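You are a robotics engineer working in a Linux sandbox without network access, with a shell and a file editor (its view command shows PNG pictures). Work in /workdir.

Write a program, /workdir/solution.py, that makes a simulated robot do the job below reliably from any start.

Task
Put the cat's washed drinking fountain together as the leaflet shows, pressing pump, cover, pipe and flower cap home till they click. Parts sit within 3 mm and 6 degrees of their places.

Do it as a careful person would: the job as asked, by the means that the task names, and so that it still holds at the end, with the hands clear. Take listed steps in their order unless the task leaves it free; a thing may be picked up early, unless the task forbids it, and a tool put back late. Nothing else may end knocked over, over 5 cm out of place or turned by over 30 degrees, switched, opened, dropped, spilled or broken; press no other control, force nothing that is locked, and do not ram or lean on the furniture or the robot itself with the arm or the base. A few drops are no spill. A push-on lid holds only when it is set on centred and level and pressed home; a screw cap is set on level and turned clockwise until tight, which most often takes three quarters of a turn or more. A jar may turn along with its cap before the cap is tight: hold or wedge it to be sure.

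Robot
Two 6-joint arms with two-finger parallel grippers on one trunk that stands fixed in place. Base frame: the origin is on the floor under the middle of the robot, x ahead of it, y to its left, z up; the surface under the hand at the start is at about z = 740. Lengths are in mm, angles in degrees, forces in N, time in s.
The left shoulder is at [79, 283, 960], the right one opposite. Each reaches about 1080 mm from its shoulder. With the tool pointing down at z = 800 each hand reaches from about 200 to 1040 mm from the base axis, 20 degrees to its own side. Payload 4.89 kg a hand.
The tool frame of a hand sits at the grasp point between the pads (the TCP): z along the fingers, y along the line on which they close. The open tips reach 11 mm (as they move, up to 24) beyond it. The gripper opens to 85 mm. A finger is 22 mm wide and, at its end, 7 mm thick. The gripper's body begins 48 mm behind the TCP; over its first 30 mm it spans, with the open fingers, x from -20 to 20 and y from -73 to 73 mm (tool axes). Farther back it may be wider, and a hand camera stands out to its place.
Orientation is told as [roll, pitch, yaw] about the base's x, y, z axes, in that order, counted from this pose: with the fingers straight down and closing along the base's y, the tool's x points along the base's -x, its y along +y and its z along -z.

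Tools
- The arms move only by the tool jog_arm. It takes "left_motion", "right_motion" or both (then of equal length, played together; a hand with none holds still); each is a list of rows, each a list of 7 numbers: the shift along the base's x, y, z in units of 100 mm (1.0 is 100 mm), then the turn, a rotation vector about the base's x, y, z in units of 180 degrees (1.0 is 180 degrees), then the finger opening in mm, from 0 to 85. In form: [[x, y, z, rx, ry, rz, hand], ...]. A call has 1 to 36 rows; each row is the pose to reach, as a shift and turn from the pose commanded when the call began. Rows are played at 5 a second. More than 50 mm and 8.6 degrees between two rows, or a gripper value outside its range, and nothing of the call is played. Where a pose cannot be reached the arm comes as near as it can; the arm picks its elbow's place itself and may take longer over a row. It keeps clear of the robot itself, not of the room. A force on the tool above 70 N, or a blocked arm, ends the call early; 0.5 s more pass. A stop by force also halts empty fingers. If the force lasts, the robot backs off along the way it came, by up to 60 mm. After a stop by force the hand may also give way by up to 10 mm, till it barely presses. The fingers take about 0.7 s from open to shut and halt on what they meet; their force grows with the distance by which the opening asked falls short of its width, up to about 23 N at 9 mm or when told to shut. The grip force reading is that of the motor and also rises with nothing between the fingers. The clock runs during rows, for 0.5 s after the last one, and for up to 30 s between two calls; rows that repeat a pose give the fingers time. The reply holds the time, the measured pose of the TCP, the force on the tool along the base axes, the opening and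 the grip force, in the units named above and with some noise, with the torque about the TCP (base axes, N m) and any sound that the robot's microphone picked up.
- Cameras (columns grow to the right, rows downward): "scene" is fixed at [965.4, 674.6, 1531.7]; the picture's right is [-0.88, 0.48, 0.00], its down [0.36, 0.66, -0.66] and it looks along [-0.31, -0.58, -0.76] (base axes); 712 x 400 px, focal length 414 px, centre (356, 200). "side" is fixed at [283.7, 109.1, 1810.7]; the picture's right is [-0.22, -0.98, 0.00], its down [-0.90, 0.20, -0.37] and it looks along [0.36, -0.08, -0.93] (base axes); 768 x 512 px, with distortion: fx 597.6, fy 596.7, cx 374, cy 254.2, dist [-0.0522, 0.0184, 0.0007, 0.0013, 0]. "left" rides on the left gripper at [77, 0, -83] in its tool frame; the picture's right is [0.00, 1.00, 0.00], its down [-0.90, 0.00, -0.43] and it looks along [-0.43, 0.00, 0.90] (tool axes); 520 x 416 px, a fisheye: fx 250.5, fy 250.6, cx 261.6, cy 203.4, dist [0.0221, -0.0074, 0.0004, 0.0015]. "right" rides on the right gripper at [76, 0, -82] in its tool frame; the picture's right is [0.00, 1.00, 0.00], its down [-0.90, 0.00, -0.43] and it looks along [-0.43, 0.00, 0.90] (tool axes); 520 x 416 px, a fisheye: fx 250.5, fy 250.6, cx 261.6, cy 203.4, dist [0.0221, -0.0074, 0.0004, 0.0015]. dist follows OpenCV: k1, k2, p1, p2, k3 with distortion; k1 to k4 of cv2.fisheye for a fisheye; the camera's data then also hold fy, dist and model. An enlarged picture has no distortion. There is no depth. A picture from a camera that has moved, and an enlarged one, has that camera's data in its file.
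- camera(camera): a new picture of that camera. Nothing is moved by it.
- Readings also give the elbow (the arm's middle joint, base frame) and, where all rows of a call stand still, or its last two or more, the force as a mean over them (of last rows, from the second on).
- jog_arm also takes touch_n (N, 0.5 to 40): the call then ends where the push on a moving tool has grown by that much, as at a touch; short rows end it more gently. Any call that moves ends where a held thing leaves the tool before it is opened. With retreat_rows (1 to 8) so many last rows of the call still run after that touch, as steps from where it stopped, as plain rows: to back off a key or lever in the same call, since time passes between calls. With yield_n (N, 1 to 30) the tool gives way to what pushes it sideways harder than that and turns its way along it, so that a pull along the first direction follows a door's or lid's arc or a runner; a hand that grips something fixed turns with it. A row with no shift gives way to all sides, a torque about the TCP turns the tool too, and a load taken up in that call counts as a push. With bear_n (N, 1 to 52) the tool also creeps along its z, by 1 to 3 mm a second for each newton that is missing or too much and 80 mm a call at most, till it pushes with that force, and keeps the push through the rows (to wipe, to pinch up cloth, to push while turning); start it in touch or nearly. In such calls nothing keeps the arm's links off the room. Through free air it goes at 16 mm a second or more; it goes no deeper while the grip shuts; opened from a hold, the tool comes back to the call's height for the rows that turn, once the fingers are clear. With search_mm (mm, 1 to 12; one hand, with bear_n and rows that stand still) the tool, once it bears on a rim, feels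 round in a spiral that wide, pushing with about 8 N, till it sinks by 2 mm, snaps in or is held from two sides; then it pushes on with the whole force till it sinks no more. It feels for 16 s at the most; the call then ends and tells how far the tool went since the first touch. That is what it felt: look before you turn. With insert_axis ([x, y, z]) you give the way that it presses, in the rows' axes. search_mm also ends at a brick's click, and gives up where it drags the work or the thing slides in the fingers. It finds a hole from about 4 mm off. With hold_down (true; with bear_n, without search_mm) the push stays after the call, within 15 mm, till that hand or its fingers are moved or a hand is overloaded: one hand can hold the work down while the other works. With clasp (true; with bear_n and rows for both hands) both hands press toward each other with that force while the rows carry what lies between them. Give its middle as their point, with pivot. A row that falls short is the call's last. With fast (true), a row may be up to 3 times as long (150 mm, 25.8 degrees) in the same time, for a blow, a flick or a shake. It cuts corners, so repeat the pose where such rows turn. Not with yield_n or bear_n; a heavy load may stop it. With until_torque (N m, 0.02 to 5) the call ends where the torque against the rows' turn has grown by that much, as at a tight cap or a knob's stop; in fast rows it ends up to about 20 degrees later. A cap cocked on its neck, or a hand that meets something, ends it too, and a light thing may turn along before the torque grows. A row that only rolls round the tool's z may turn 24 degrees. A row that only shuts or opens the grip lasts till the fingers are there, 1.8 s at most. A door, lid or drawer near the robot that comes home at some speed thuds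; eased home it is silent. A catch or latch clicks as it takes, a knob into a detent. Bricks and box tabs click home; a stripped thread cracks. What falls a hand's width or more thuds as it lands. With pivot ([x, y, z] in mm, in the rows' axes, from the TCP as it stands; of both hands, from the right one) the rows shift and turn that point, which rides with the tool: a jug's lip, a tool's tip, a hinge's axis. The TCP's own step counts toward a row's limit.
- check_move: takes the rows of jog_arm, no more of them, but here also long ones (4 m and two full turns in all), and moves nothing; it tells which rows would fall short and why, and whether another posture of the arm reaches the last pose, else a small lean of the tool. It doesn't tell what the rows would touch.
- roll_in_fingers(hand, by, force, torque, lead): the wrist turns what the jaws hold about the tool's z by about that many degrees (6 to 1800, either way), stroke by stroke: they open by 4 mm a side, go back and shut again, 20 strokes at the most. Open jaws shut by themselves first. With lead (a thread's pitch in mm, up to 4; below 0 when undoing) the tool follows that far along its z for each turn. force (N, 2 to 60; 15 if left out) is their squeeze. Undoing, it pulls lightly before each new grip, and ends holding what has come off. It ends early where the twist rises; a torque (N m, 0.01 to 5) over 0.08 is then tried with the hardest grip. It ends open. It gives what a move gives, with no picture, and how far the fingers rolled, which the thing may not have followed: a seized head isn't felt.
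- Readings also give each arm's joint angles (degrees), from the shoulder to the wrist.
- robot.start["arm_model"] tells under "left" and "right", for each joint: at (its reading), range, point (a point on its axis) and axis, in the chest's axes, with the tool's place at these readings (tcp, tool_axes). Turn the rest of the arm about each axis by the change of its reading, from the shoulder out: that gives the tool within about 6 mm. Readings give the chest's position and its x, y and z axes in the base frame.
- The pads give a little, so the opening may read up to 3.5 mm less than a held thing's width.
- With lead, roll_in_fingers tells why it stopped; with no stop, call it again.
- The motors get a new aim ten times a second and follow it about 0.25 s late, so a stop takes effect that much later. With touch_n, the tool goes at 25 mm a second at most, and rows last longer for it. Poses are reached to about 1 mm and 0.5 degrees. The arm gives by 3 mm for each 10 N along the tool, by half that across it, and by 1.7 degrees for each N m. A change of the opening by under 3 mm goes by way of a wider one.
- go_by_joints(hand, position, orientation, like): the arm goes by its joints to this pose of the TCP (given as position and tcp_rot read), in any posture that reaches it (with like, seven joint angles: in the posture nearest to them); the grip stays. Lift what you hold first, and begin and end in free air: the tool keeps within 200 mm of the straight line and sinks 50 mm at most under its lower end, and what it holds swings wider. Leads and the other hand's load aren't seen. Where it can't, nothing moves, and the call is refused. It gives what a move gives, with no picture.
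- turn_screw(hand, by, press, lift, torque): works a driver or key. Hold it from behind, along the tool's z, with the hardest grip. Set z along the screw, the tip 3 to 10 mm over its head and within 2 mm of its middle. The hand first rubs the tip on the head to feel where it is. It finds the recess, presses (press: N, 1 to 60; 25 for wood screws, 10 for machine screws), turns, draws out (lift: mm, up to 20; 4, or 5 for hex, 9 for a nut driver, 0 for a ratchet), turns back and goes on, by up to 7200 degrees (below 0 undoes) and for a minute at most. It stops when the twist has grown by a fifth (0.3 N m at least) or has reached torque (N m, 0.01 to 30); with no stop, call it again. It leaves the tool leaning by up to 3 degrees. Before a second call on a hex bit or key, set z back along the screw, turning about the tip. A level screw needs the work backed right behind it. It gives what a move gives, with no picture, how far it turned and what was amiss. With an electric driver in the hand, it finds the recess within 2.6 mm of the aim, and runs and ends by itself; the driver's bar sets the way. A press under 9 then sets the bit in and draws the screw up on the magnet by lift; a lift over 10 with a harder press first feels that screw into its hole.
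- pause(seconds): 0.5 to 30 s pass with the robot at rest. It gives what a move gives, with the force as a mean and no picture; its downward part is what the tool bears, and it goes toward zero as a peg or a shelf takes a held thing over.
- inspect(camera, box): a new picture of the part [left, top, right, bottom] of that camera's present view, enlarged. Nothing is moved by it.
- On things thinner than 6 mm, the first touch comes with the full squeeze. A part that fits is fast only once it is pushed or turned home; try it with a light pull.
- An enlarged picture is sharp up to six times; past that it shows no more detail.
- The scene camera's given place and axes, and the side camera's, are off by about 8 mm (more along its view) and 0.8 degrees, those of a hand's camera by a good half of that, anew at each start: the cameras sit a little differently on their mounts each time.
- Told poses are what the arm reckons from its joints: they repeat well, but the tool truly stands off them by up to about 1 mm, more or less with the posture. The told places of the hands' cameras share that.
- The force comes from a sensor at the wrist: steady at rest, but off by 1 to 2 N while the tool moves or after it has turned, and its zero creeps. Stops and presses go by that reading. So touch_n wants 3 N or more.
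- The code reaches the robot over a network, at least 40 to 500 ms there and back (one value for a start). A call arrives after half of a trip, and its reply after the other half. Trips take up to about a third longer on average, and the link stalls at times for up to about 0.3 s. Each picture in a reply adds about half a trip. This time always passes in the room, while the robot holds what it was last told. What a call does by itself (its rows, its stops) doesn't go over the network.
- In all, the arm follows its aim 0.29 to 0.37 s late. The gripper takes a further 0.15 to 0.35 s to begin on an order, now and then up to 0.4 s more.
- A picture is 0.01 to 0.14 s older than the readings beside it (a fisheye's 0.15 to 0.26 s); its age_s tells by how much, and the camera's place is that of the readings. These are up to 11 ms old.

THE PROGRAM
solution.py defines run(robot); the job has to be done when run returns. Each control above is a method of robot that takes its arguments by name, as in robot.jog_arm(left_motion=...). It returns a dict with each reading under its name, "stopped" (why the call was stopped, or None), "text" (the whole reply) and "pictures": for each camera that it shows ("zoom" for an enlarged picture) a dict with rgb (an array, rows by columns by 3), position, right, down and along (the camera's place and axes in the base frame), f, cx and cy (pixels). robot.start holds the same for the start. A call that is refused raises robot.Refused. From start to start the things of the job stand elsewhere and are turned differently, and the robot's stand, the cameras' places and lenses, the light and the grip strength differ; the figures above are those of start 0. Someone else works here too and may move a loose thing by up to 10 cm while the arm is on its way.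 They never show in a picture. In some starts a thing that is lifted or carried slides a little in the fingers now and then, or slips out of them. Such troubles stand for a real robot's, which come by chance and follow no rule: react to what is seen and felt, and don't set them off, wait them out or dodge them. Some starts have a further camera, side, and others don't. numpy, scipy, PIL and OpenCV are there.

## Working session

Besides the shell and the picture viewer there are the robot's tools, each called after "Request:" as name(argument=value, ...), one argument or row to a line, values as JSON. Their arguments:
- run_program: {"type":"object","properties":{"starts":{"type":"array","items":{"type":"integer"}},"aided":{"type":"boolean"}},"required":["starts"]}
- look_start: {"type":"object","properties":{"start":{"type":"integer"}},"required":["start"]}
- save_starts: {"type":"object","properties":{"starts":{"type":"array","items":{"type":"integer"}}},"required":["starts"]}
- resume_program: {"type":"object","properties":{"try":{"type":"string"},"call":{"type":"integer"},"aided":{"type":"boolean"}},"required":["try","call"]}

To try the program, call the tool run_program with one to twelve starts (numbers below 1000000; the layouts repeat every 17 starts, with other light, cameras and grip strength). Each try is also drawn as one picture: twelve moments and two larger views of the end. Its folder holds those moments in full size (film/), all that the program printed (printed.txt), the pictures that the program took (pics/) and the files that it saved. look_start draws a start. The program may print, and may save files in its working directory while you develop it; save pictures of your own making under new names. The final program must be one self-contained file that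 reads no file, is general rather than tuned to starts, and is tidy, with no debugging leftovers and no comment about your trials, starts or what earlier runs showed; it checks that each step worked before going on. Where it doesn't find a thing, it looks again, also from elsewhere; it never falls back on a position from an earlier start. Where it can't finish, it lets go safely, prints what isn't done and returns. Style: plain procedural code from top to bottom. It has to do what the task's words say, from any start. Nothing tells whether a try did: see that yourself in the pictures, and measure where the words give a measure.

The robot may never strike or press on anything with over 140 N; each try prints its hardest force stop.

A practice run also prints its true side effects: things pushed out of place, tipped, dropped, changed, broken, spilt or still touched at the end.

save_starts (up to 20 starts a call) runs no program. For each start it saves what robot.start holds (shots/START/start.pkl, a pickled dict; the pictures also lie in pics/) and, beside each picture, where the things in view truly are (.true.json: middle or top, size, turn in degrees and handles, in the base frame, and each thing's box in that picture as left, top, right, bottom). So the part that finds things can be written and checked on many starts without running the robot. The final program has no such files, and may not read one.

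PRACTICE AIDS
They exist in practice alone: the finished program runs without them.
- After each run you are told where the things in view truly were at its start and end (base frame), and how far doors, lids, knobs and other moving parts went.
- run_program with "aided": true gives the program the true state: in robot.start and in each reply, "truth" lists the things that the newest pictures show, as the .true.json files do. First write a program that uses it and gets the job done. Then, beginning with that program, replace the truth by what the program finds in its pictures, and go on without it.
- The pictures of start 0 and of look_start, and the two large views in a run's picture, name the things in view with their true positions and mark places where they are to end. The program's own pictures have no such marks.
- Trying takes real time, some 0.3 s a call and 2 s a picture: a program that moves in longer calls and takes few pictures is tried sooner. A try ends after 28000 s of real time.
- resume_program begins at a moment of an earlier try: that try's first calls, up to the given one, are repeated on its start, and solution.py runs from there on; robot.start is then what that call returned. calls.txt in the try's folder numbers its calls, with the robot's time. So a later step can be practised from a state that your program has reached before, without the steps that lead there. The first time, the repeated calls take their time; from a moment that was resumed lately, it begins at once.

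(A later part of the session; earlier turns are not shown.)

Request:
run_program(
  starts=[3,4,6,7,8,9,10,14],
  aided=true,
)

```text
start 3: the program ran to its end; ended at 970 s after 518 calls; force stops 0; side effects: none; picture: runs/041_start3/film.png
truly, at the start (base frame, mm): pump impeller middle [410.0, 566.0, 765.0], turned -112.0 degrees; foam sleeve middle [555.0, -88.0, 767.0], turned 123.0 degrees; filter tray middle [522.0, 495.0, 761.0], turned -90.0 degrees; carbon filter pod middle [307.0, 327.0, 756.0], turned 119.0 degrees; carbon filter pod middle [345.0, 619.0, 759.0], turned -129.0 degrees; carbon filter pod middle [330.0, -6.0, 759.0], turned 123.0 degrees; fountain lid middle [525.0, 90.0, 765.0], turned -90.0 degrees; leaf collar middle [447.0, 724.0, 751.0], turned 78.0 degrees; petal ring middle [462.0, -57.0, 759.0], turned -90.0 degrees; pump motor middle [397.0, 503.0, 765.0], turned -101.0 degrees; pump cover middle [401.0, 209.0, 765.0], turned -11.0 degrees; riser pipe middle [365.0, 47.0, 794.0], turned -90.0 degrees; flower cap middle [390.0, 405.0, 760.0], turned 138.0 degrees; fountain bowl middle [522.0, 295.0, 788.0], turned -90.0 degrees; fountain parts board middle [470.0, 295.0, 754.0], turned -90.0 degrees; cat fountain leaflet middle [808.0, 236.0, 873.0], turned -90.0 degrees
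truly, at the end (base frame, mm): pump impeller middle [521.0, 295.0, 779.0], turned -148.0 degrees; foam sleeve middle [522.0, 295.0, 777.0], turned 154.0 degrees; filter tray middle [522.0, 295.0, 813.0], turned -90.0 degrees; carbon filter pod middle [499.0, 335.0, 814.0], turned -106.0 degrees; carbon filter pod middle [499.0, 256.0, 814.0], turned -145.0 degrees; carbon filter pod middle [568.0, 295.0, 814.0], turned 169.0 degrees; fountain lid middle [522.0, 295.0, 831.0], turned -75.0 degrees; leaf collar middle [529.0, 299.0, 851.0], turned 29.0 degrees; petal ring middle [522.0, 295.0, 865.0], turned -30.0 degrees; pump motor middle [522.0, 295.0, 771.0], turned -130.0 degrees; pump cover middle [522.0, 295.0, 794.0], turned 3.0 degrees; riser pipe middle [522.0, 295.0, 838.0], turned -60.0 degrees; flower cap middle [522.0, 295.0, 881.0], turned 124.0 degrees; fountain bowl middle [522.0, 295.0, 788.0], turned -90.0 degrees; fountain parts board middle [470.0, 295.0, 754.0], turned -90.0 degrees
The fountain is put together.
sim 970.2 cpu 56 calls 518

start 4: the program ran to its end; ended at 1054 s after 690 calls; force stops 0; side effects: none; picture: runs/041_start4/film.png
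truly, at the start (base frame, mm): pump impeller middle [519.0, -57.0, 753.0], turned 144.0 degrees; foam sleeve middle [496.0, -425.0, 767.0], turned -153.0 degrees; filter tray middle [861.0, -19.0, 761.0], turned -135.0 degrees; carbon filter pod middle [661.0, 32.0, 759.0], turned 83.0 degrees; carbon filter pod middle [976.0, 89.0, 759.0], turned 47.0 degrees; carbon filter pod middle [314.0, -289.0, 759.0], turned -43.0 degrees; fountain lid middle [549.0, -284.0, 765.0], turned -134.0 degrees; leaf collar middle [914.0, 236.0, 753.0], turned 92.0 degrees; petal ring middle [428.0, -367.0, 759.0], turned -135.0 degrees; pump motor middle [809.0, 126.0, 765.0], turned 145.0 degrees; pump cover middle [575.0, 6.0, 761.0], turned -25.0 degrees; riser pipe middle [433.0, -225.0, 794.0], turned -135.0 degrees; flower cap middle [493.0, -169.0, 760.0], turned -142.0 degrees; cat fountain leaflet middle [817.0, -408.0, 873.0], turned -131.0 degrees; fountain bowl middle [719.0, -161.0, 788.0], turned -135.0 degrees; fountain parts board middle [682.0, -124.0, 754.0], turned -135.0 degrees
truly, at the end (base frame, mm): pump impeller middle [718.0, -161.0, 779.0], turned 150.0 degrees; foam sleeve middle [719.0, -161.0, 777.0], turned -122.0 degrees; filter tray middle [719.0, -161.0, 813.0], turned -135.0 degrees; carbon filter pod middle [674.0, -172.0, 814.0], turned 70.0 degrees; carbon filter pod middle [752.0, -192.0, 814.0], turned -13.0 degrees; carbon filter pod middle [731.0, -116.0, 814.0], turned -30.0 degrees; fountain lid middle [719.0, -160.0, 831.0], turned -120.0 degrees; leaf collar middle [716.0, -153.0, 851.0], turned 104.0 degrees; petal ring middle [719.0, -160.0, 865.0], turned -135.0 degrees; pump motor middle [719.0, -161.0, 771.0], turned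 130.0 degrees; pump cover middle [719.0, -161.0, 794.0], turned -160.0 degrees; riser pipe middle [719.0, -161.0, 838.0], turned -135.0 degrees; flower cap middle [719.0, -161.0, 881.0], turned -142.0 degrees
Setback: the lid doesn't go in
The fountain is put together.
sim 1054.2 cpu 66 calls 690

start 6: the program ran to its end; ended at 1510 s after 926 calls; force stops 0; side effects: none; picture: runs/041_start6/film.png
truly, at the start (base frame, mm): pump impeller middle [557.0, 50.0, 753.0], turned 78.0 degrees; foam sleeve middle [409.0, -95.0, 765.0], turned -115.0 degrees; filter tray middle [825.0, 16.0, 761.0], turned -135.0 degrees; carbon filter pod middle [970.0, 201.0, 747.0], turned 58.0 degrees; carbon filter pod middle [601.0, 103.0, 755.0], turned 63.0 degrees; carbon filter pod middle [308.0, -291.0, 759.0], turned 119.0 degrees; fountain lid middle [543.0, -256.0, 765.0], turned -129.0 degrees; leaf collar middle [736.0, 122.0, 759.0], turned 47.0 degrees; petal ring middle [427.0, -369.0, 759.0], turned -65.0 degrees; pump motor middle [576.0, -44.0, 765.0], turned -114.0 degrees; pump cover middle [503.0, -68.0, 765.0], turned -180.0 degrees; riser pipe middle [398.0, -189.0, 794.0], turned -135.0 degrees; flower cap middle [781.0, 216.0, 760.0], turned 106.0 degrees; fountain bowl middle [684.0, -125.0, 788.0], turned -135.0 degrees; fountain parts board middle [647.0, -89.0, 754.0], turned -135.0 degrees; cat fountain leaflet middle [851.0, -335.0, 873.0], turned -139.0 degrees
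truly, at the end (base frame, mm): pump impeller middle [684.0, -126.0, 779.0], turned 76.0 degrees; foam sleeve middle [684.0, -126.0, 777.0], turned -98.0 degrees; filter tray middle [685.0, -126.0, 813.0], turned -138.0 degrees; carbon filter pod middle [715.0, -160.0, 814.0], turned 28.0 degrees; carbon filter pod middle [640.0, -135.0, 814.0], turned 49.0 degrees; carbon filter pod middle [699.0, -82.0, 814.0], turned 153.0 degrees; fountain lid middle [685.0, -125.0, 831.0], turned -105.0 degrees; leaf collar middle [692.0, -128.0, 851.0], turned -15.0 degrees; petal ring middle [684.0, -125.0, 865.0], turned 44.0 degrees; pump motor middle [684.0, -125.0, 771.0], turned -114.0 degrees; pump cover middle [684.0, -125.0, 794.0], turned -180.0 degrees; riser pipe middle [684.0, -125.0, 838.0], turned -119.0 degrees; flower cap middle [684.0, -125.0, 881.0], turned 91.0 degrees
Setback: the pod doesn't show in the fingers
Setback: the pod doesn't show in the fingers
Setback: the pod doesn't show in the fingers
Setback: the pod doesn't show in the fingers
Setback: the pod doesn't show in the fingers
Setback: the pod doesn't show in the fingers
Setback: the pod isn't where it was
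Setback: the ring isn't in its place
The fountain is put together.
sim 1510.2 cpu 111 calls 926

start 7: the program ran to its end; ended at 971 s after 577 calls; force stops 0; side effects: none; picture: runs/041_start7/film.png
truly, at the start (base frame, mm): pump impeller middle [603.0, 36.0, 749.0], turned 65.0 degrees; foam sleeve middle [481.0, -115.0, 767.0], turned 159.0 degrees; filter tray middle [790.0, -90.0, 761.0], turned -135.0 degrees; carbon filter pod middle [689.0, -1.0, 759.0], turned -163.0 degrees; carbon filter pod middle [585.0, -76.0, 759.0], turned 152.0 degrees; carbon filter pod middle [332.0, -404.0, 759.0], turned -159.0 degrees; fountain lid middle [506.0, -378.0, 765.0], turned -135.0 degrees; leaf collar middle [912.0, 4.0, 759.0], turned -75.0 degrees; petal ring middle [404.0, -510.0, 759.0], turned 34.0 degrees; pump motor middle [841.0, 86.0, 765.0], turned -117.0 degrees; pump cover middle [231.0, -323.0, 753.0], turned -60.0 degrees; riser pipe middle [362.0, -295.0, 794.0], turned -135.0 degrees; flower cap middle [548.0, -155.0, 760.0], turned 142.0 degrees; cat fountain leaflet middle [817.0, -450.0, 873.0], turned -134.0 degrees; fountain bowl middle [648.0, -231.0, 788.0], turned -135.0 degrees; fountain parts board middle [612.0, -194.0, 754.0], turned -135.0 degrees
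truly, at the end (base frame, mm): pump impeller middle [649.0, -231.0, 779.0], turned 34.0 degrees; foam sleeve middle [649.0, -231.0, 777.0], turned 144.0 degrees; filter tray middle [649.0, -231.0, 813.0], turned -134.0 degrees; carbon filter pod middle [682.0, -263.0, 814.0], turned 153.0 degrees; carbon filter pod middle [605.0, -242.0, 814.0], turned 138.0 degrees; carbon filter pod middle [661.0, -186.0, 814.0], turned -99.0 degrees; fountain lid middle [649.0, -231.0, 831.0], turned -120.0 degrees; leaf collar middle [643.0, -237.0, 851.0], turned -135.0 degrees; petal ring middle [649.0, -232.0, 865.0], turned 45.0 degrees; pump motor middle [649.0, -231.0, 771.0], turned -146.0 degrees; pump cover middle [649.0, -231.0, 794.0], turned -45.0 degrees; riser pipe middle [649.0, -231.0, 838.0], turned -135.0 degrees; flower cap middle [649.0, -231.0, 881.0], turned 127.0 degrees
Setback: the impeller wasn't found
Setback: the collar has slipped
The fountain is put together.
sim 970.9 cpu 88 calls 577

start 8: the program ran to its end; ended at 891 s after 583 calls; force stops 0; side effects: none; picture: runs/041_start8/film.png
truly, at the start (base frame, mm): pump impeller middle [494.0, 17.0, 753.0], turned 149.0 degrees; foam sleeve middle [452.0, -392.0, 767.0], turned -10.0 degrees; filter tray middle [923.0, 52.0, 761.0], turned -42.0 degrees; carbon filter pod middle [846.0, 233.0, 759.0], turned -68.0 degrees; carbon filter pod middle [748.0, 161.0, 759.0], turned -135.0 degrees; carbon filter pod middle [317.0, -214.0, 759.0], turned -17.0 degrees; fountain lid middle [541.0, -272.0, 765.0], turned -135.0 degrees; leaf collar middle [959.0, 212.0, 751.0], turned 124.0 degrees; petal ring middle [454.0, -123.0, 759.0], turned 170.0 degrees; pump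 motor middle [701.0, 88.0, 765.0], turned -1.0 degrees; pump cover middle [514.0, -73.0, 765.0], turned -135.0 degrees; riser pipe middle [398.0, -189.0, 794.0], turned -135.0 degrees; flower cap middle [814.0, 166.0, 760.0], turned -39.0 degrees; cat fountain leaflet middle [838.0, -351.0, 873.0], turned -147.0 degrees; fountain bowl middle [684.0, -125.0, 788.0], turned -135.0 degrees; fountain parts board middle [647.0, -89.0, 754.0], turned -135.0 degrees
truly, at the end (base frame, mm): pump impeller middle [684.0, -126.0, 779.0], turned 150.0 degrees; foam sleeve middle [684.0, -125.0, 777.0], turned 19.0 degrees; filter tray middle [685.0, -126.0, 813.0], turned -15.0 degrees; carbon filter pod middle [641.0, -138.0, 814.0], turned -81.0 degrees; carbon filter pod middle [697.0, -82.0, 814.0], turned 165.0 degrees; carbon filter pod middle [405.0, -181.0, 772.0], turned -18.0 degrees; fountain lid middle [541.0, -272.0, 765.0], turned -135.0 degrees; leaf collar middle [959.0, 212.0, 751.0], turned 124.0 degrees; petal ring middle [454.0, -123.0, 759.0], turned 170.0 degrees; pump motor middle [684.0, -125.0, 771.0], turned -16.0 degrees; pump cover middle [684.0, -125.0, 794.0], turned -145.0 degrees; riser pipe middle [684.0, -125.0, 838.0], turned -134.0 degrees; flower cap middle [814.0, 166.0, 760.0], turned -39.0 degrees
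Setback: the tray isn't where it was
Setback: the left arm was stopped: stopped in row 8 (left hand): the held thing left the tool; the commanded pose is now the measured one
Setback: the pod wasn't found
Setback: the pod wasn't found
Setback: the pod wasn't found
Setback: the pod wasn't found
Setback: the pod wasn't found
Setback: the pod wasn't found
Setback: the pod wasn't found
Setback: the pod wasn't found
Setback: the pod wasn't found
Setback: the pod wasn't found
Not done: put in the pod, put in the lid, put in the collar, put in the ring, put in the cap
sim 891.1 cpu 135 calls 583

start 9: the program ran to its end; ended at 943 s after 524 calls; force stops 0; side effects: none; picture: runs/041_start9/film.png
truly, at the start (base frame, mm): pump impeller middle [928.0, 183.0, 765.0], turned -169.0 degrees; foam sleeve middle [491.0, -96.0, 767.0], turned -135.0 degrees; filter tray middle [817.0, 107.0, 761.0], turned -47.0 degrees; carbon filter pod middle [731.0, 206.0, 759.0], turned 34.0 degrees; carbon filter pod middle [1030.0, 198.0, 747.0], turned -176.0 degrees; carbon filter pod middle [327.0, -177.0, 756.0], turned -129.0 degrees; fountain lid middle [576.0, -237.0, 765.0], turned -135.0 degrees; leaf collar middle [896.0, 335.0, 747.0], turned -56.0 degrees; petal ring middle [433.0, -340.0, 759.0], turned -29.0 degrees; pump motor middle [589.0, 61.0, 765.0], turned 25.0 degrees; pump cover middle [388.0, -203.0, 765.0], turned -29.0 degrees; riser pipe middle [433.0, -154.0, 794.0], turned -135.0 degrees; flower cap middle [627.0, -6.0, 760.0], turned -108.0 degrees; fountain bowl middle [719.0, -90.0, 788.0], turned -135.0 degrees; cat fountain leaflet middle [817.0, -304.0, 873.0], turned -136.0 degrees; fountain parts board middle [682.0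, -53.0, 754.0], turned -135.0 degrees
truly, at the end (base frame, mm): pump impeller middle [720.0, -90.0, 779.0], turned 161.0 degrees; foam sleeve middle [720.0, -90.0, 777.0], turned -128.0 degrees; filter tray middle [720.0, -90.0, 813.0], turned -15.0 degrees; carbon filter pod middle [676.0, -102.0, 814.0], turned 34.0 degrees; carbon filter pod middle [752.0, -123.0, 814.0], turned 162.0 degrees; carbon filter pod middle [731.0, -46.0, 814.0], turned -21.0 degrees; fountain lid middle [720.0, -90.0, 831.0], turned -120.0 degrees; leaf collar middle [713.0, -96.0, 851.0], turned -134.0 degrees; petal ring middle [719.0, -90.0, 865.0], turned -15.0 degrees; pump motor middle [719.0, -90.0, 771.0], turned 26.0 degrees; pump cover middle [719.0, -90.0, 794.0], turned 31.0 degrees; riser pipe middle [719.0, -90.0, 838.0], turned -120.0 degrees; flower cap middle [719.0, -90.0, 881.0], turned -109.0 degrees
The fountain is put together.
sim 943.0 cpu 66 calls 524

start 10: the program ran to its end; ended at 784 s after 527 calls; force stops 0; side effects: none; picture: runs/041_start10/film.png
truly, at the start (base frame, mm): pump impeller middle [777.0, 273.0, 753.0], turned 45.0 degrees; foam sleeve middle [428.0, -145.0, 767.0], turned -49.0 degrees; filter tray middle [843.0, 38.0, 761.0], turned 125.0 degrees; carbon filter pod middle [805.0, 187.0, 759.0], turned 32.0 degrees; carbon filter pod middle [712.0, 160.0, 759.0], turned -168.0 degrees; carbon filter pod middle [337.0, -267.0, 759.0], turned 133.0 degrees; fountain lid middle [541.0, -272.0, 765.0], turned -135.0 degrees; leaf collar middle [947.0, 181.0, 757.0], turned -34.0 degrees; petal ring middle [392.0, -332.0, 759.0], turned -135.0 degrees; pump motor middle [649.0, 119.0, 765.0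], turned 142.0 degrees; pump cover middle [529.0, -105.0, 765.0], turned 106.0 degrees; riser pipe middle [398.0, -189.0, 794.0], turned -135.0 degrees; flower cap middle [735.0, 238.0, 748.0], turned 15.0 degrees; fountain bowl middle [684.0, -125.0, 788.0], turned -135.0 degrees; fountain parts board middle [647.0, -89.0, 754.0], turned -135.0 degrees; cat fountain leaflet middle [842.0, -377.0, 873.0], turned -151.0 degrees
truly, at the end (base frame, mm): pump impeller middle [684.0, -125.0, 779.0], turned 2.0 degrees; foam sleeve middle [684.0, -125.0, 777.0], turned -3.0 degrees; filter tray middle [684.0, -125.0, 813.0], turned 105.0 degrees; carbon filter pod middle [697.0, -80.0, 814.0], turned -43.0 degrees; carbon filter pod middle [640.0, -136.0, 814.0], turned -168.0 degrees; carbon filter pod middle [717.0, -157.0, 814.0], turned 178.0 degrees; fountain lid middle [684.0, -125.0, 831.0], turned -120.0 degrees; leaf collar middle [692.0, -127.0, 851.0], turned -11.0 degrees; petal ring middle [684.0, -125.0, 865.0], turned -134.0 degrees; pump motor middle [684.0, -125.0, 771.0], turned 127.0 degrees; pump cover middle [684.0, -125.0, 794.0], turned 106.0 degrees; riser pipe middle [684.0, -125.0, 838.0], turned -120.0 degrees; flower cap middle [684.0, -125.0, 881.0], turned -1.0 degrees
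The fountain is put together.
sim 783.7 cpu 57 calls 527

start 14: the program ran to its end; ended at 833 s after 548 calls; force stops 0; side effects: none; picture: runs/041_start14/film.png
truly, at the start (base frame, mm): pump impeller middle [735.0, 142.0, 765.0], turned 62.0 degrees; foam sleeve middle [504.0, -121.0, 767.0], turned 49.0 degrees; filter tray middle [825.0, -55.0, 761.0], turned -135.0 degrees; carbon filter pod middle [899.0, 182.0, 747.0], turned -48.0 degrees; carbon filter pod middle [695.0, 46.0, 759.0], turned 41.0 degrees; carbon filter pod middle [270.0, -328.0, 759.0], turned 178.0 degrees; fountain lid middle [541.0, -343.0, 765.0], turned -135.0 degrees; leaf collar middle [936.0, 50.0, 759.0], turned -141.0 degrees; petal ring middle [382.0, -431.0, 759.0], turned 178.0 degrees; pump motor middle [759.0, 203.0, 758.0], turned -83.0 degrees; pump cover middle [559.0, -10.0, 761.0], turned 26.0 degrees; riser pipe middle [398.0, -260.0, 794.0], turned -135.0 degrees; flower cap middle [600.0, 42.0, 748.0], turned -58.0 degrees; fountain bowl middle [684.0, -196.0, 788.0], turned -135.0 degrees; fountain parts board middle [647.0, -159.0, 754.0], turned -135.0 degrees
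truly, at the end (base frame, mm): pump impeller middle [683.0, -196.0, 779.0], turned 48.0 degrees; foam sleeve middle [684.0, -195.0, 777.0], turned 63.0 degrees; filter tray middle [684.0, -195.0, 813.0], turned -135.0 degrees; carbon filter pod middle [696.0, -152.0, 814.0], turned -153.0 degrees; carbon filter pod middle [640.0, -207.0, 814.0], turned 26.0 degrees; carbon filter pod middle [717.0, -228.0, 814.0], turned 136.0 degrees; fountain lid middle [684.0, -195.0, 831.0], turned -105.0 degrees; leaf collar middle [678.0, -202.0, 851.0], turned -135.0 degrees; petal ring middle [683.0, -196.0, 865.0], turned -137.0 degrees; pump motor middle [684.0, -196.0, 771.0], turned -111.0 degrees; pump cover middle [684.0, -196.0, 794.0], turned 159.0 degrees; riser pipe middle [684.0, -196.0, 838.0], turned -120.0 degrees; flower cap middle [683.0, -196.0, 881.0], turned -33.0 degrees
Setback: the left arm was stopped: stopped in row 11 (left hand): the held thing left the tool; the commanded pose is now the measured one
The fountain is put together.
sim 833.4 cpu 65 calls 548
```

```bash
cd /workdir; for s in 3 4 6 7 8 9 10 14; do echo "== $s"; grep -h "calibrated" runs/041_start$s/log.txt | cut -c1-140; grep -o "^\[[0-9]* [0-9]*s\].*heard': '[a-z, ]*'" runs/041_start$s/log.txt | sed "s/jog.*heard'://" | tr '\n' ' '; echo; grep -h "ease cap" runs/041_start$s/log.txt | sed 's/@[-0-9.,]*//g' | cut -c1-330; done
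```

```text
== 3
[9 18s] calibrated right [ 3.08  4.44 -3.5 ] [-0.34  0.01 -0.14] [521.98 294.81 752.53] 0.59
[18 41s] calibrated left [ 9.39 -4.5   0.97] [0.05 0.04 0.34] [521.95 294.98 751.92] 0.59
[68 147s]     'snap' [133 266s]     'snap' [233 446s]     'snap' [512 960s]     'snap' 
[490 923s] ease cap 1:0.0/0.0/0.0 2:-0.0/0.0/0.1 3:-0.0/0.2/0.1 4:-0.2/0.2/-0.2 5:-0.3/0.3/-0.1 6:-0.2/0.5/-0.1 7:-0.2/0.2/-0.3 
[509 956s] ease cap 1:0.0/0.0/0.0 2:-0.1/-0.0/-0.0 3:-0.2/-0.1/-0.2 4:-0.1/0.2/-0.2 5:-0.5/-0.1/-0.2 6:-0.1/-0.0/1.2 7:-0.2/0.1/2.7 
== 4
[9 18s] calibrated left [-0.69  0.63  2.17] [ 0.32 -0.15 -0.11] [ 719.32 -161.07  753.33] 0.54
[18 38s] calibrated right [ 0.12 -2.5   4.84] [0.08 0.15 0.04] [ 719.24 -161.62  752.99] 0.53
[66 125s]     'snap' [160 275s]     'snap' [294 464s]     'snap' [683 1044s]     'snap' 
[634 982s] ease cap 1:0.0/0.0/0.0 2:-0.2/-0.1/-0.1 3:-0.0/0.1/0.1 4:0.2/0.0/0.0 5:0.5/0.6/0.0 6:0.9/0.5/-0.2 
[648 998s] ease cap 1:0.0/0.0/0.0 2:-0.1/0.2/-0.0 3:0.2/-0.2/0.3 4:0.2/-0.1/0.9 5:-0.0/-0.8/0.9 
[664 1018s] ease cap 1:0.0/0.0/0.0 2:-0.1/-0.0/0.1 3:-0.0/0.1/-0.3 4:-0.6/0.4/-0.3 5:-0.5/-0.1/-0.5 6:0.2/-0.3/-0.6 7:-0.0/0.1/-0.1 
[681 1042s] ease cap 1:0.0/0.0/0.0 2:0.3/0.0/0.0 3:-0.2/-0.4/-0.6 4:-0.2/-0.3/-0.5 5:-0.5/-0.1/-0.3 6:0.1/-0.2/-0.1 7:0.3/-0.4/1.7 
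== 6
[9 18s] calibrated left [-1.56 -2.05  2.82] [0.28 0.13 0.19] [ 683.97 -126.13  752.87] 0.6
[18 38s] calibrated right [-2.78 -1.02  7.63] [-0.24  0.38  0.36] [ 683.9  -126.39  753.7 ] 0.59
[66 128s]     'snap' [136 236s]     'snap' [223 370s]     'snap' [475 783s]     'pop' [585 995s]     'snap' [918 1498s]     'snap' 
[897 1469s] ease cap 1:0.0/0.0/0.0 2:-0.0/-0.1/-0.1 3:-0.0/-0.0/-0.1 4:-0.2/-0.2/-0.1 5:-0.0/-0.1/0.1 6:0.0/-0.1/0.2 7:-0.1/-0.1/0.3 
[916 1496s] ease cap 1:0.0/0.0/0.0 2:-0.0/-0.1/-0.1 3:-0.2/-0.0/-0.1 4:-0.1/-0.0/-0.0 5:-0.1/0.1/-0.2 6:-0.3/-0.1/-0.1 7:-0.4/-0.2/0.4 8:-0.4/-0.1/2.3 
== 7
[9 19s] calibrated left [ 4.69  1.97 -3.94] [-0.25 -0.06 -0.17] [ 648.41 -230.49  753.  ] 0.62
[18 40s] calibrated right [ 1.11 -5.2   1.09] [-0.48  0.09  0.17] [ 649.24 -230.57  751.23] 0.55
[64 127s]     'snap' [171 327s]     'snap' [266 475s]     'snap' [442 767s]     'thud' [571 962s]     'snap' 
[552 932s] ease cap 1:0.0/0.0/0.0 2:0.0/0.2/0.1 3:-0.4/0.2/0.2 4:-0.6/0.0/0.2 5:-0.1/-0.1/0.7 6:-0.2/-0.5/0.4 7:-0.5/0.0/0.3 
[569 959s] ease cap 1:0.0/0.0/0.0 2:-0.2/-0.1/0.2 3:-0.2/0.2/0.1 4:-0.1/0.4/0.1 5:-0.1/0.5/0.2 6:0.3/0.5/2.3 
== 8
[9 18s] calibrated left [-1.27 -4.    3.24] [-0.46  0.07  0.77] [ 683.8  -125.68  752.77] 0.51
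[18 38s] calibrated right [ 1.72  5.27 -4.91] [ 0.29 -0.32 -0.13] [ 683.24 -125.77  752.6 ] 0.57
[67 130s]     'snap' [134 231s]     'snap' [231 376s]     'snap' [389 631s]     'thud' 
== 9
[9 20s] calibrated left [-1.67  0.95  2.58] [ 0.04 -0.23 -0.36] [718.76 -90.36 751.95] 0.57
[18 42s] calibrated right [-1.46 -1.84 -3.44] [-0.1   0.09 -0.14] [719.58 -89.94 752.52] 0.6
[64 141s]     'snap' [132 260s]     'snap' [231 428s]     'snap' [518 932s]     'snap' 
[498 901s] ease cap 1:0.0/0.0/0.0 2:0.1/-0.2/-0.1 3:-0.4/-0.2/-0.4 4:-0.4/-0.0/-0.2 5:0.1/0.2/0.1 6:-0.1/-0.2/-0.1 7:-0.1/0.1/-0.1 
[515 928s] ease cap 1:0.0/0.0/0.0 2:-0.1/-0.0/0.1 3:-0.2/0.2/-0.2 4:0.1/0.1/-0.3 5:-0.1/0.5/-0.1 6:-0.2/0.3/1.4 7:-0.4/0.1/4.2 
== 10
[9 18s] calibrated left [-0.31  2.73 -1.63] [ 0.5   0.22 -0.03] [ 684.02 -125.02  752.23] 0.52
[18 37s] calibrated right [-1.64  4.53 -4.14] [-0.07 -0.67  0.45] [ 683.82 -125.55  751.69] 0.58
[68 122s]     'snap' [144 235s]     'snap' [240 370s]     'snap' [521 774s]     'snap' 
[499 744s] ease cap 1:0.0/0.0/0.0 2:-0.0/0.0/0.0 3:0.2/0.2/0.3 4:-0.0/-0.1/0.1 5:-0.0/-0.3/0.1 6:-0.1/-0.2/0.2 7:-0.0/-0.1/0.1 
[518 772s] ease cap 1:0.0/0.0/0.0 2:-0.0/0.0/0.2 3:0.0/0.1/0.2 4:0.4/0.1/0.1 5:0.1/-0.1/-0.1 6:0.1/-0.2/1.0 7:0.0/-0.1/3.8 
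== 14
[9 18s] calibrated left [4.29 1.97 9.53] [-0.18 -0.03  0.11] [ 682.41 -196.26  752.09] 0.59
[18 37s] calibrated right [-4.6  -1.88  8.69] [-0.29 -0.5   0.21] [ 683.24 -195.99  751.85] 0.58
[65 118s]     'snap' [133 221s]     'snap' [234 372s]     'snap' [418 658s]     'thud' [542 825s]     'snap' 
[522 798s] ease cap 1:0.0/0.0/0.0 2:0.2/0.0/-0.1 3:-0.1/-0.1/0.0 4:-0.0/-0.3/-0.2 5:0.1/-0.4/-0.4 6:-0.0/-0.4/0.2 7:-0.0/-0.3/0.1 
[540 823s] ease cap 1:0.0/0.0/0.0 2:-0.0/0.0/0.1 3:-0.1/0.1/-0.2 4:-0.2/-0.0/-0.0 5:-0.2/-0.1/-0.1 6:-0.3/-0.3/1.7 
```

View /workdir/runs/041_start8/film.png

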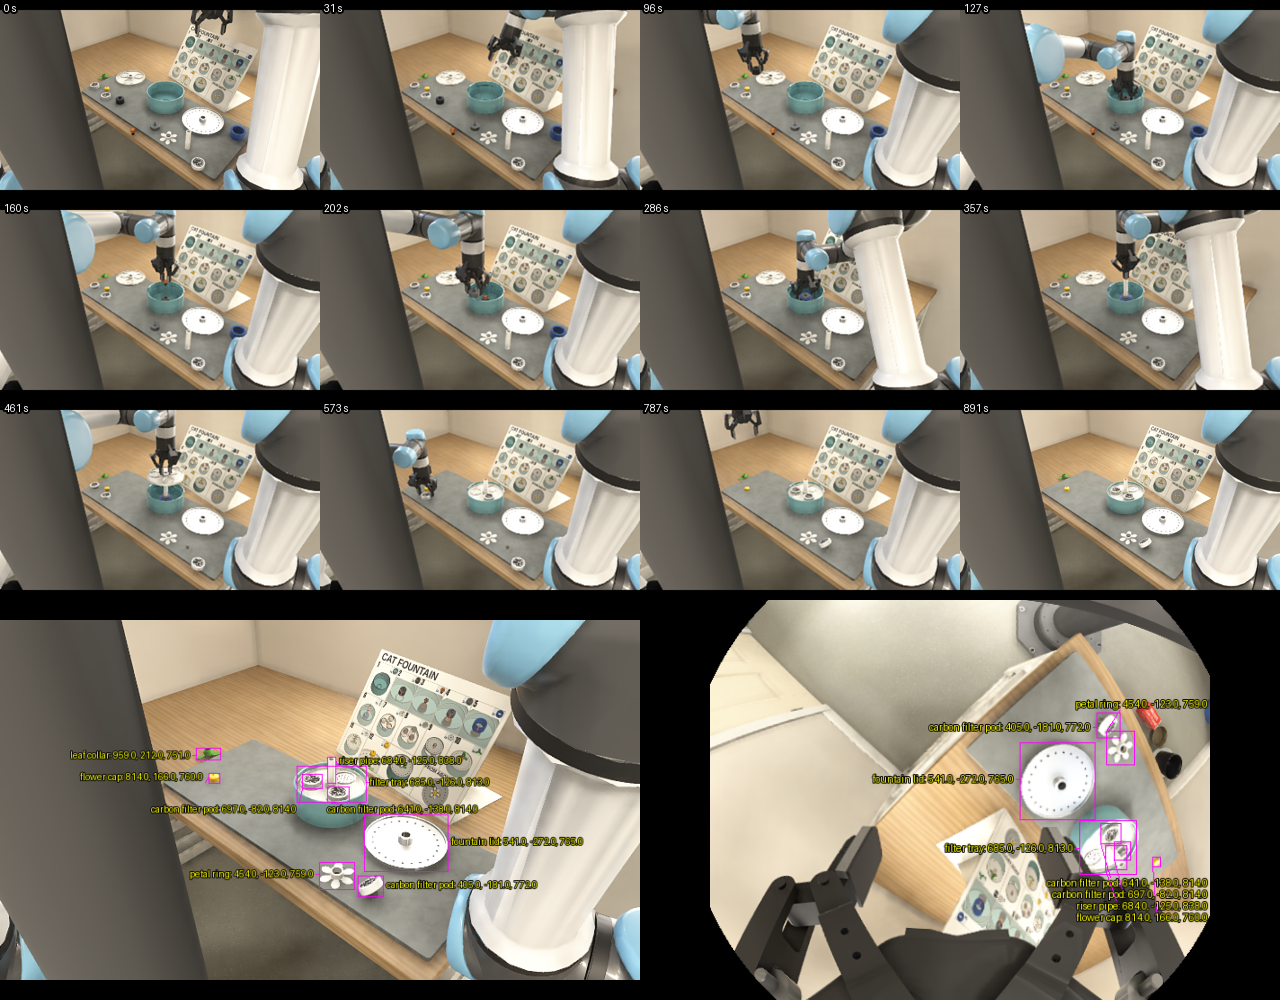

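```bash
cd /workdir; f() { grep -v "truth\|checkpoint" runs/041_start$1/log.txt | sed 's/@[-0-9.,]*//g' | awk -v a=$2 -v b=$3 '{n=substr($1,2)+0} n>=a && n<=b' | cut -c1-${4:-210}; }; f 6 415 600 | grep -v "settle\|sight\|mate\|found"
```

```text
[417 693s] plan pod left 19.3 lean 0 pitch 0 59.8
[419 696s] loose pod 0.77 [534.72 -91.13 752.71] 0.0
[421 698s] loose pod 0.68 [534.49 -90.95 752.76] 0.1
[424 705s] gripped pod 46.1 38.2 miss [ 0.14 -0.07  0.3 ]
[427 708s] held pod 0.71 [ 0.59 -1.2  28.83] moved [ 0.32 -1.42  0.69] [ 0.37 -0.04 -0.  ]
[434 719s] held pod 0.54 [ 0.54 -1.23 28.9 ] moved [-0.05 -0.02  0.07] [-0.07  0.02  0.  ]
[434 719s] lined up pod [-0.18  0.03  5.84] 0.2
[443 732s] ease pod 1:0.0/0.0/0.0 2:-0.0/-0.0/-0.0 3:0.0/-0.3/-0.0 4:0.0/-0.3/-0.1 5:-0.0/-0.2/-0.3 6:-0.1/-0.3/-0.3 7:-0.0/-0.3/-0.2 8:0.0/-0.0/-0.2 
[443 732s] down pod [-0.28 -0.17  1.84]
[447 738s] placed pod 0.69 [ 0.37 -0.28 -0.24] 0.2 0
[447 738s] plan lid left 4.5 lean 0 pitch 0 43.9
[449 741s] loose lid 0.85 [ 543.31 -256.58  753.44] 0.0
[451 743s] loose lid 0.75 [ 542.95 -256.55  753.17] 0.0
[454 751s] gripped lid 30.1 37.8 miss [-0.14 -0.17  0.47]
[457 754s] held lid 0.7 [ 1.03 -1.09 35.49] moved [ 0.95 -1.29  0.55] [ 0.14  0.   -0.  ]
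[464 763s] held lid 0.7 [ 0.95 -1.08 35.63] moved [-0.08  0.01  0.14] [-0.03  0.06 -0.  ]
[464 763s] lined up lid [ 0.1  -0.01  6.66] 0.1
[474 777s] ease lid 1:0.0/0.0/0.0 2:0.0/0.1/-0.1 3:-0.1/0.1/-0.1 4:0.0/-0.0/0.1 5:0.2/0.0/0.1 6:0.2/0.1/0.2 7:0.3/0.0/0.3 8:0.4/0.1/0.2 9:0.4/0.2/0.1 
[475 783s]    jog {'touch_n': 7} F [-0.1, 0.0, -1.8] w 30.1 z 854.9 {'heard': 'pop'}
[475 783s] down lid [0.3  0.19 0.86]
[479 789s] placed lid 0.84 [ 0.68 -0.39  0.55] 0.1 -0.2
[479 789s] plan lid left 3.2 lean 0 pitch 0 43.9
[481 791s] loose lid 0.85 [ 685.02 -126.47  819.17] 0.0
[483 793s] loose lid 0.79 [ 685.05 -126.27  818.69] 0.0
[486 800s] gripped lid 30.1 37.3 miss [-0.05  0.16  0.25]
[489 804s] held lid 0.7 [ 0.62 -1.11 35.18] moved [ 0.75 -1.04  0.48] [ 0.02  0.01 -0.  ]
[489 804s] aside lid [ 518.11 -241.15  788.89] True
[491 812s]    jog {'touch_n': 6} F [0.0, 0.5, 0.6] w 30.1 z 787.8 {'stopped': 'stopped in row 23 (left hand): the force on the tool changed by as muc'}
[494 819s] plan pod right 21.1 lean 0 pitch 0 59.8
[497 828s] loose pod 0.67 [ 717.67 -159.77  809.14] 0.0
[499 830s] loose pod 0.69 [ 717.5  -159.55  808.39] 0.0
[502 837s] gripped pod 46.1 38.3 miss [-0.29  0.35  0.67]
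[505 840s] held pod 0.67 [ 0.38 -1.23 29.1 ] moved [ 0.77 -1.2   0.59] [ 0.12 -0.11  0.  ]
[505 840s] aside pod [540.15 -72.55 782.81] True
[507 849s]    jog {'touch_n': 6} F [-0.2, -0.2, 0.7] w 46.1 z 781.8 {'stopped': 'stopped in row 22 (right hand): the force on the tool changed by as mu'}
[510 855s] plan pod right 17.6 lean 0 pitch 0 59.8
[512 859s] loose pod 0.69 [697.04 -82.07 808.8 ] 0.0
[514 861s] loose pod 0.69 [696.96 -82.09 808.13] 0.0
[517 868s] gripped pod 45.1 37.4 miss [0.04 0.19 0.43]
[520 871s] held pod 0.66 [-0.34 -1.18 28.82] moved [-0.45 -1.07  0.35] [ 0.16 -0.3  -0.  ]
[520 871s] aside pod [583.6    6.3  782.53] True
[522 878s]    jog {'touch_n': 6} F [-0.2, 0.4, 0.4] w 45.1 z 786.2 {'stopped': 'stopped in row 18 (right hand): the force on the tool changed by as mu'}
[525 884s] plan pod right 16.8 lean 0 pitch 0 59.8
[527 887s] loose pod 0.66 [ 640.55 -138.22  808.2 ] 0.0
[529 889s] loose pod 0.69 [ 640.77 -138.06  808.26] 0.0
[532 896s] gripped pod 45.1 37.5 miss [-0.06 -0.34 -0.  ]
[535 900s] held pod 0.63 [-0.01 -1.18 28.56] moved [ 0.07 -1.61  0.62] [ 0.17 -0.21 -0.  ]
[535 900s] aside pod [ 454.08 -100.86  782.27] True
[537 908s]    jog {'touch_n': 6} F [-0.1, 0.1, 1.1] w 45.1 z 783.6 {'stopped': 'stopped in row 20 (right hand): the force on the tool changed by as mu'}
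[540 914s] plan tray left 19.6 lean 8 pitch 8 41.9
[543 923s] loose tray 0.72 [ 684.41 -126.46  804.73] 0.0
[545 926s] loose tray 0.67 [ 684.63 -126.22  804.5 ] 0.0
[548 933s] gripped tray 28.0 38.3 miss [0.19 0.28 0.27]
[551 936s] held tray 0.71 [ 4.58 -1.12 35.24] moved [ 0.75 -0.89  0.03] [ 0.07 -0.02 -0.01]
[551 936s] aside tray [884.38  57.92 789.24] True
[553 945s]    jog {'touch_n': 6} F [0.1, 0.3, -0.2] w 28.0 z 787.8 {'stopped': 'stopped in row 23 (left hand): the force on the tool changed by as muc'}
[570 977s] ease cover 1:0.0/0.0/0.0 2:-0.1/-0.1/-0.1 3:-0.1/-0.1/-0.3 4:-0.0/-0.0/-0.3 5:0.0/0.0/-0.2 6:-0.1/-0.1/0.1 7:0.0/-0.1/1.9 
[585 995s]    jog {} F [0.4, 0.5, 4.9] w 23.2 z 821.8 {'heard': 'snap'}
[585 995s] ease cover 1:0.0/0.0/0.0 2:-0.0/0.0/0.0 3:0.0/0.2/0.1 4:-0.0/0.1/0.2 5:-0.2/0.1/0.4 6:-0.2/0.1/0.3 7:0.1/0.0/1.8 8:-1.0/0.8/4.9 snap
[594 1007s] plan tray left 17.3 lean 8 pitch 8 41.9
[596 1009s] loose tray 0.82 [885.38  56.25 753.13] 0.0
[598 1012s] loose tray 0.71 [885.21  56.59 752.47] 0.0
```

```bash
cd /workdir; f() { grep -v "truth\|checkpoint" runs/041_start$1/log.txt | sed 's/@[-0-9.,]*//g' | awk -v a=$2 -v b=$3 '{n=substr($1,2)+0} n>=a && n<=b' | cut -c1-${4:-210}; }; echo 7; f 7 432 470; echo 8; f 8 378 392; echo 14; f 14 405 450 | grep -v found
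```

```text
7
[433 750s] placed lid 0.77 [ 0.37 -0.2   0.68] 0.0 -0.1
[433 750s] plan collar right 25.1 lean 24 pitch 24 40
[435 753s] loose collar 0.82 [911.18  12.63 750.57] 0.1
[437 756s] loose collar 0.78 [910.97  12.91 750.39] 0.0
[440 764s] gripped collar 26.0 38.7 miss [-0.03 -0.07 -0.26]
[442 767s]    jog {} F [0.2, -0.2, -0.4] w 0.0 z 939.7 {'heard': 'thud'}
[442 767s] SETBACK the collar has slipped
[461 788s] found ring 0.84 [ 404. -509.  758.] 0
[461 788s] found collar 0.81 [907.   8. 756.] 1
[461 788s] found cap 0.75 [ 549. -154.  760.] 2
[461 788s] plan collar left 20.5 lean 16 pitch 16 40
[463 796s] loose collar 0.79 [906.06   9.31 751.92] 0.1
[465 798s] loose collar 0.77 [905.77   9.44 752.42] 0.1
[468 805s] gripped collar 25.2 38.7 miss [-0.35  0.31  0.1 ]
8
[378 612s] placed pod 0.62 [0.32 0.02 0.72] 0.9 0
[378 612s] plan pod left 18.5 lean 8 pitch 8 59.8
[380 616s] loose pod 0.63 [ 317.49 -214.71  753.27] 0.0
[382 618s] loose pod 0.63 [ 317.4 -214.7  752.5] 0.1
[385 625s] gripped pod 45.2 19.8 miss [0.4  0.45 0.24]
[388 629s] held pod 0.73 [ 3.37 -0.06 29.92] moved [0.28 0.34 0.36] [-0.13 -0.08  0.02]
[389 631s]    jog {} F [-0.9, 0.7, -0.5] w 0.0 z 942.4 {'stopped': 'stopped in row 8 (left hand): the held thing left the tool; the comman', 'heard': 'thud'}
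[389 631s] SETBACK the left arm was stopped: stopped in row 8 (left hand): the held thing left the tool; the commanded pose is now the measured one
14
[406 635s] placed lid 0.79 [ 0.05 -0.07  0.28] 0.1 0.2
[406 635s] plan collar left 29.0 lean 24 pitch 24 40
[409 642s] loose collar 0.74 [941.57  54.11 751.13] 0.1
[411 645s] loose collar 0.75 [940.91  54.18 751.34] 0.1
[414 652s] gripped collar 25.9 38.9 miss [-0.2   0.01  0.49]
[417 655s] held collar 0.8 [ 9.43 -0.56 29.62] moved [ 0.31 -0.78  0.23] [ 1.22  0.09 -0.54]
[418 658s]    jog {} F [0.1, -0.2, -0.5] w 0.0 z 934.0 {'stopped': 'stopped in row 11 (left hand): the held thing left the tool; the comma', 'heard': 'thud'}
[418 658s] SETBACK the left arm was stopped: stopped in row 11 (left hand): the held thing left the tool; the commanded pose is now the measured one
[437 676s] plan collar right 9.2 lean 1 pitch 0 40
[439 684s] loose collar 0.8 [792.16 -79.62 751.78] 0.1
[441 686s] loose collar 0.76 [792.04 -78.94 750.95] 0.1
[444 693s] gripped collar 25.3 38.7 miss [ 0.09  0.03 -0.02]
[447 696s] held collar 0.79 [ 0.14 -0.33 27.87] moved [ 0.02 -0.4   0.01] [ 0.02 -0.17  0.  ]
[449 699s] sight lid 0.62 [0.56 0.2  0.19] [ 683.66 -195.02  818.05]
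[450 699s] mate pipe 0.45 [-0.78 -0.66 -0.12] [-0.08 -0.26  0.  ]
```

```bash
cd /workdir; for s in 3 4 6 7 8 9 10 14; do echo "== $s"; grep -h "lined up \(tray\|lid\)\|ease \(tray\|lid\)\|down \(tray\|lid\)\|placed \(tray\|lid\)\|nudge" runs/041_start$s/log.txt | sed 's/@[-0-9.,]*//g; s/ 1:[^ ]* 2:[^ ]*//; s/^\[[0-9]* [0-9]*s\] //' | cut -c1-150; done
```

```text
== 3
lined up tray [-0.11  0.34  5.51] 0.1
ease tray 3:-0.3/0.1/0.1 4:-0.4/-0.0/0.3 5:-0.0/-0.2/-0.1 6:-0.1/-0.0/-0.3 7:-0.4/-0.0/-0.1 8:-0.4/0.0/0.0 9:-0.1/0.1/0.2 
down tray [0.19 0.24 1.61]
placed tray 0.77 [0.04 0.16 0.58] 0.1 -0.1
lined up lid [-0.17 -0.06  6.02] 0.1
ease lid 3:-0.2/-0.4/-0.1 4:-0.1/-0.5/-0.2 5:0.1/-0.2/-0.2 6:0.1/-0.3/-0.4 7:-0.0/-0.0/-0.1 8:0.1/-0.2/-0.5 9:0.0/-0.1/-0.4 
down lid [0.03 0.24 2.12]
placed lid 0.88 [0.13 0.4  0.75] 0.0 -0.0
== 4
lined up tray [-0.07 -0.09  5.82] 0.1
ease tray 3:0.3/0.4/-0.2 4:-0.0/0.2/-0.4 5:-0.2/-0.1/-1.0 6:0.1/0.0/-0.7 7:-0.0/-0.1/-0.3 8:0.2/-0.5/-0.5 9:-0.2/-0.4/-0.5 
down tray [ 0.13 -0.49  1.82]
placed tray 0.65 [ 0.17 -0.37 -0.18] 0.1 0.2
lined up lid [-0.06  0.03  6.63] 0.1
ease lid 3:0.5/0.3/0.1 4:0.7/0.4/0.4 5:0.8/0.3/0.8 
nudge [0.77 0.46 0.  ]
lined up lid [0.15 0.29 1.41] 0.2
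ease lid 3:-0.1/0.3/-0.3 4:0.6/0.5/-0.3 
nudge [ 0.51  0.61 -0.  ]
lined up lid [-0.36 -0.22  5.7 ] 0.2
ease lid 3:-0.0/0.4/0.0 4:-0.0/0.4/0.3 5:0.4/0.7/0.1 
nudge [0.24 0.78 0.  ]
lined up lid [-0.36  0.19  6.11] 0.4
ease lid 3:0.0/0.3/-0.1 4:-0.4/0.2/0.4 5:-0.2/-0.0/0.3 6:-0.3/0.4/0.3 7:-0.2/0.2/0.4 8:-0.4/0.0/0.1 9:-0.8/0.4/0.5 
down lid [ 0.34 -0.41  1.41]
placed lid 0.78 [ 0.05 -0.35  0.45] 0.1 -0.2
nudge [ 0.95  0.24 -0.  ]
nudge [ 0.76  0.66 -0.  ]
nudge [ 0.21 -0.78  0.  ]
== 6
lined up tray [-0.08 -0.15  6.28] 0.1
ease tray 3:-0.1/-0.0/-0.1 4:-0.2/-0.1/0.1 5:-0.2/-0.2/0.1 6:-0.2/-0.0/-0.1 7:-0.2/-0.1/0.2 8:-0.3/-0.1/0.2 9:-0.4/-0.2/-0.1 
down tray [-0.28  0.05  1.18]
placed tray 0.76 [ 0.22 -0.33 -0.39] 0.2 0.1
lined up lid [ 0.1  -0.01  6.66] 0.1
ease lid 3:-0.1/0.1/-0.1 4:0.0/-0.0/0.1 5:0.2/0.0/0.1 6:0.2/0.1/0.2 7:0.3/0.0/0.3 8:0.4/0.1/0.2 9:0.4/0.2/0.1 
down lid [0.3  0.19 0.86]
placed lid 0.84 [ 0.68 -0.39  0.55] 0.1 -0.2
lined up tray [-0.2   0.07  5.37] 0.4
ease tray 3:-0.0/0.0/-0.0 4:-0.1/-0.1/-0.1 5:-0.3/-0.2/-0.1 6:-0.4/-0.2/-0.1 7:-0.4/-0.2/-0.1 8:-0.5/-0.2/-0.1 9:-0.2/-0.4/-0.1 
down tray [-0.2   0.27  1.77]
placed tray 0.75 [ 0.4  -0.15  0.4 ] 0.1 -3.3
lined up lid [ 0.06 -0.05  6.52] 0.1
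ease lid 3:0.0/-0.1/0.1 4:0.1/-0.0/0.2 5:0.1/0.1/0.2 6:0.1/-0.1/0.4 7:0.2/0.1/0.4 8:0.2/-0.1/0.2 9:0.2/-0.2/0.1 
down lid [ 0.76 -0.05  1.22]
placed lid 0.83 [ 0.29 -0.15  0.57] 0.1 -0.1
== 7
lined up tray [-0.43  0.05  6.33] 0.3
ease tray 3:0.3/0.3/0.3 4:0.2/0.6/-0.5 5:0.4/0.2/-0.7 6:0.0/0.2/-0.5 7:-0.3/0.1/-0.1 8:-0.3/-0.0/0.0 9:-0.0/-0.8/-0.1 
down tray [0.06 0.1  1.53]
placed tray 0.68 [ 0.44 -0.25  0.06] 0.1 0.4
lined up lid [ 0.22 -0.21  6.55] 0.3
ease lid 3:0.0/-0.1/0.1 4:0.2/-0.5/-0.2 5:0.4/-0.1/0.1 6:-0.0/0.0/-0.0 7:0.0/-0.2/-0.1 8:0.5/-0.1/-0.3 9:0.8/-0.4/-0.1 
down lid [ 0.12 -0.21  0.95]
placed lid 0.77 [ 0.37 -0.2   0.68] 0.0 -0.1
== 8
lined up tray [0.05 0.29 5.9 ] 0.1
ease tray 3:0.5/-0.2/-0.3 4:0.4/-0.1/-0.4 5:0.1/-0.5/-0.4 6:0.2/-0.6/-0.6 7:0.2/-0.8/-0.7 
nudge [-0.34 -0.78 -0.  ]
lined up tray [0.03 0.03 6.29] 0.2
ease tray 3:0.4/-0.1/-0.0 4:0.3/-0.2/0.5 5:0.3/0.1/0.4 6:0.1/0.1/0.2 7:-0.1/-0.0/0.1 8:-0.4/0.1/0.0 9:-0.1/0.4/0.7 
down tray [ 0.76 -0.52  0.99]
placed tray 0.61 [ 0.59 -0.67 -0.34] 0.2 -0.0
== 9
lined up tray [ 0.08 -0.24  6.39] 0.3
ease tray 3:-0.2/0.5/-0.1 4:-0.4/-0.0/-0.1 5:-0.2/-0.3/-0.1 6:-0.4/-0.1/0.1 7:-0.5/0.4/0.6 8:-0.1/0.2/0.1 9:-0.0/0.1/-0.1 
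down tray [ 0.68 -0.54  1.29]
placed tray 0.68 [ 0.33 -0.95 -0.32] 0.0 0.1
lined up lid [ 0.34 -0.02  2.04] 0.2
ease lid 3:-0.1/-0.2/-0.1 4:-0.4/-0.0/0.1 5:-0.3/-0.2/0.1 6:-0.1/-0.0/0.1 7:-0.2/-0.1/0.3 8:-0.2/-0.4/0.0 9:0.0/0.1/0.1 
down lid [ 0.64 -0.12  1.44]
placed lid 0.79 [ 0.71 -0.31  0.33] 0.1 0.0
== 10
lined up tray [ 0.44 -0.05  6.8 ] 0.0
ease tray 3:-0.1/-0.0/0.1 4:-0.2/-0.3/0.2 5:-0.1/-0.4/-0.1 6:0.1/-0.3/-0.1 7:-0.0/-0.4/-0.1 8:-0.1/-0.4/0.1 9:-0.2/-0.4/0.1 
down tray [0.64 0.15 1.1 ]
placed tray 0.58 [0.32 0.13 0.56] 0.1 -0.2
lined up lid [-0.08  0.12  6.67] 0.1
ease lid 3:0.0/-0.1/-0.0 4:0.4/0.1/0.1 5:0.2/-0.0/0.1 6:0.2/-0.2/0.1 7:0.1/-0.2/0.1 8:0.1/-0.4/0.0 9:0.2/-0.1/-0.2 
down lid [0.42 0.22 0.97]
placed lid 0.7 [-0.06  0.22  0.19] 0.1 0.1
== 14
lined up tray [-0.2  -0.15  5.82] 0.1
ease tray 3:0.1/-0.0/0.1 4:0.2/0.0/0.0 5:0.3/-0.3/0.3 6:0.2/-0.5/-0.0 7:0.0/-0.4/0.1 8:0.1/-0.5/-0.0 9:0.2/-0.3/-0.1 
down tray [ 0.2  -0.25  1.12]
placed tray 0.72 [0.25 0.12 0.29] 0.1 0.0
lined up lid [0.08 0.01 6.49] 0.1
ease lid 3:-0.0/-0.3/-0.1 4:-0.1/-0.2/0.3 5:-0.0/0.0/0.2 6:0.3/-0.2/0.2 7:0.3/-0.1/0.3 8:0.1/-0.2/0.3 9:0.4/-0.2/0.2 
down lid [ 0.58 -0.19  0.59]
placed lid 0.79 [ 0.05 -0.07  0.28] 0.1 0.2
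```

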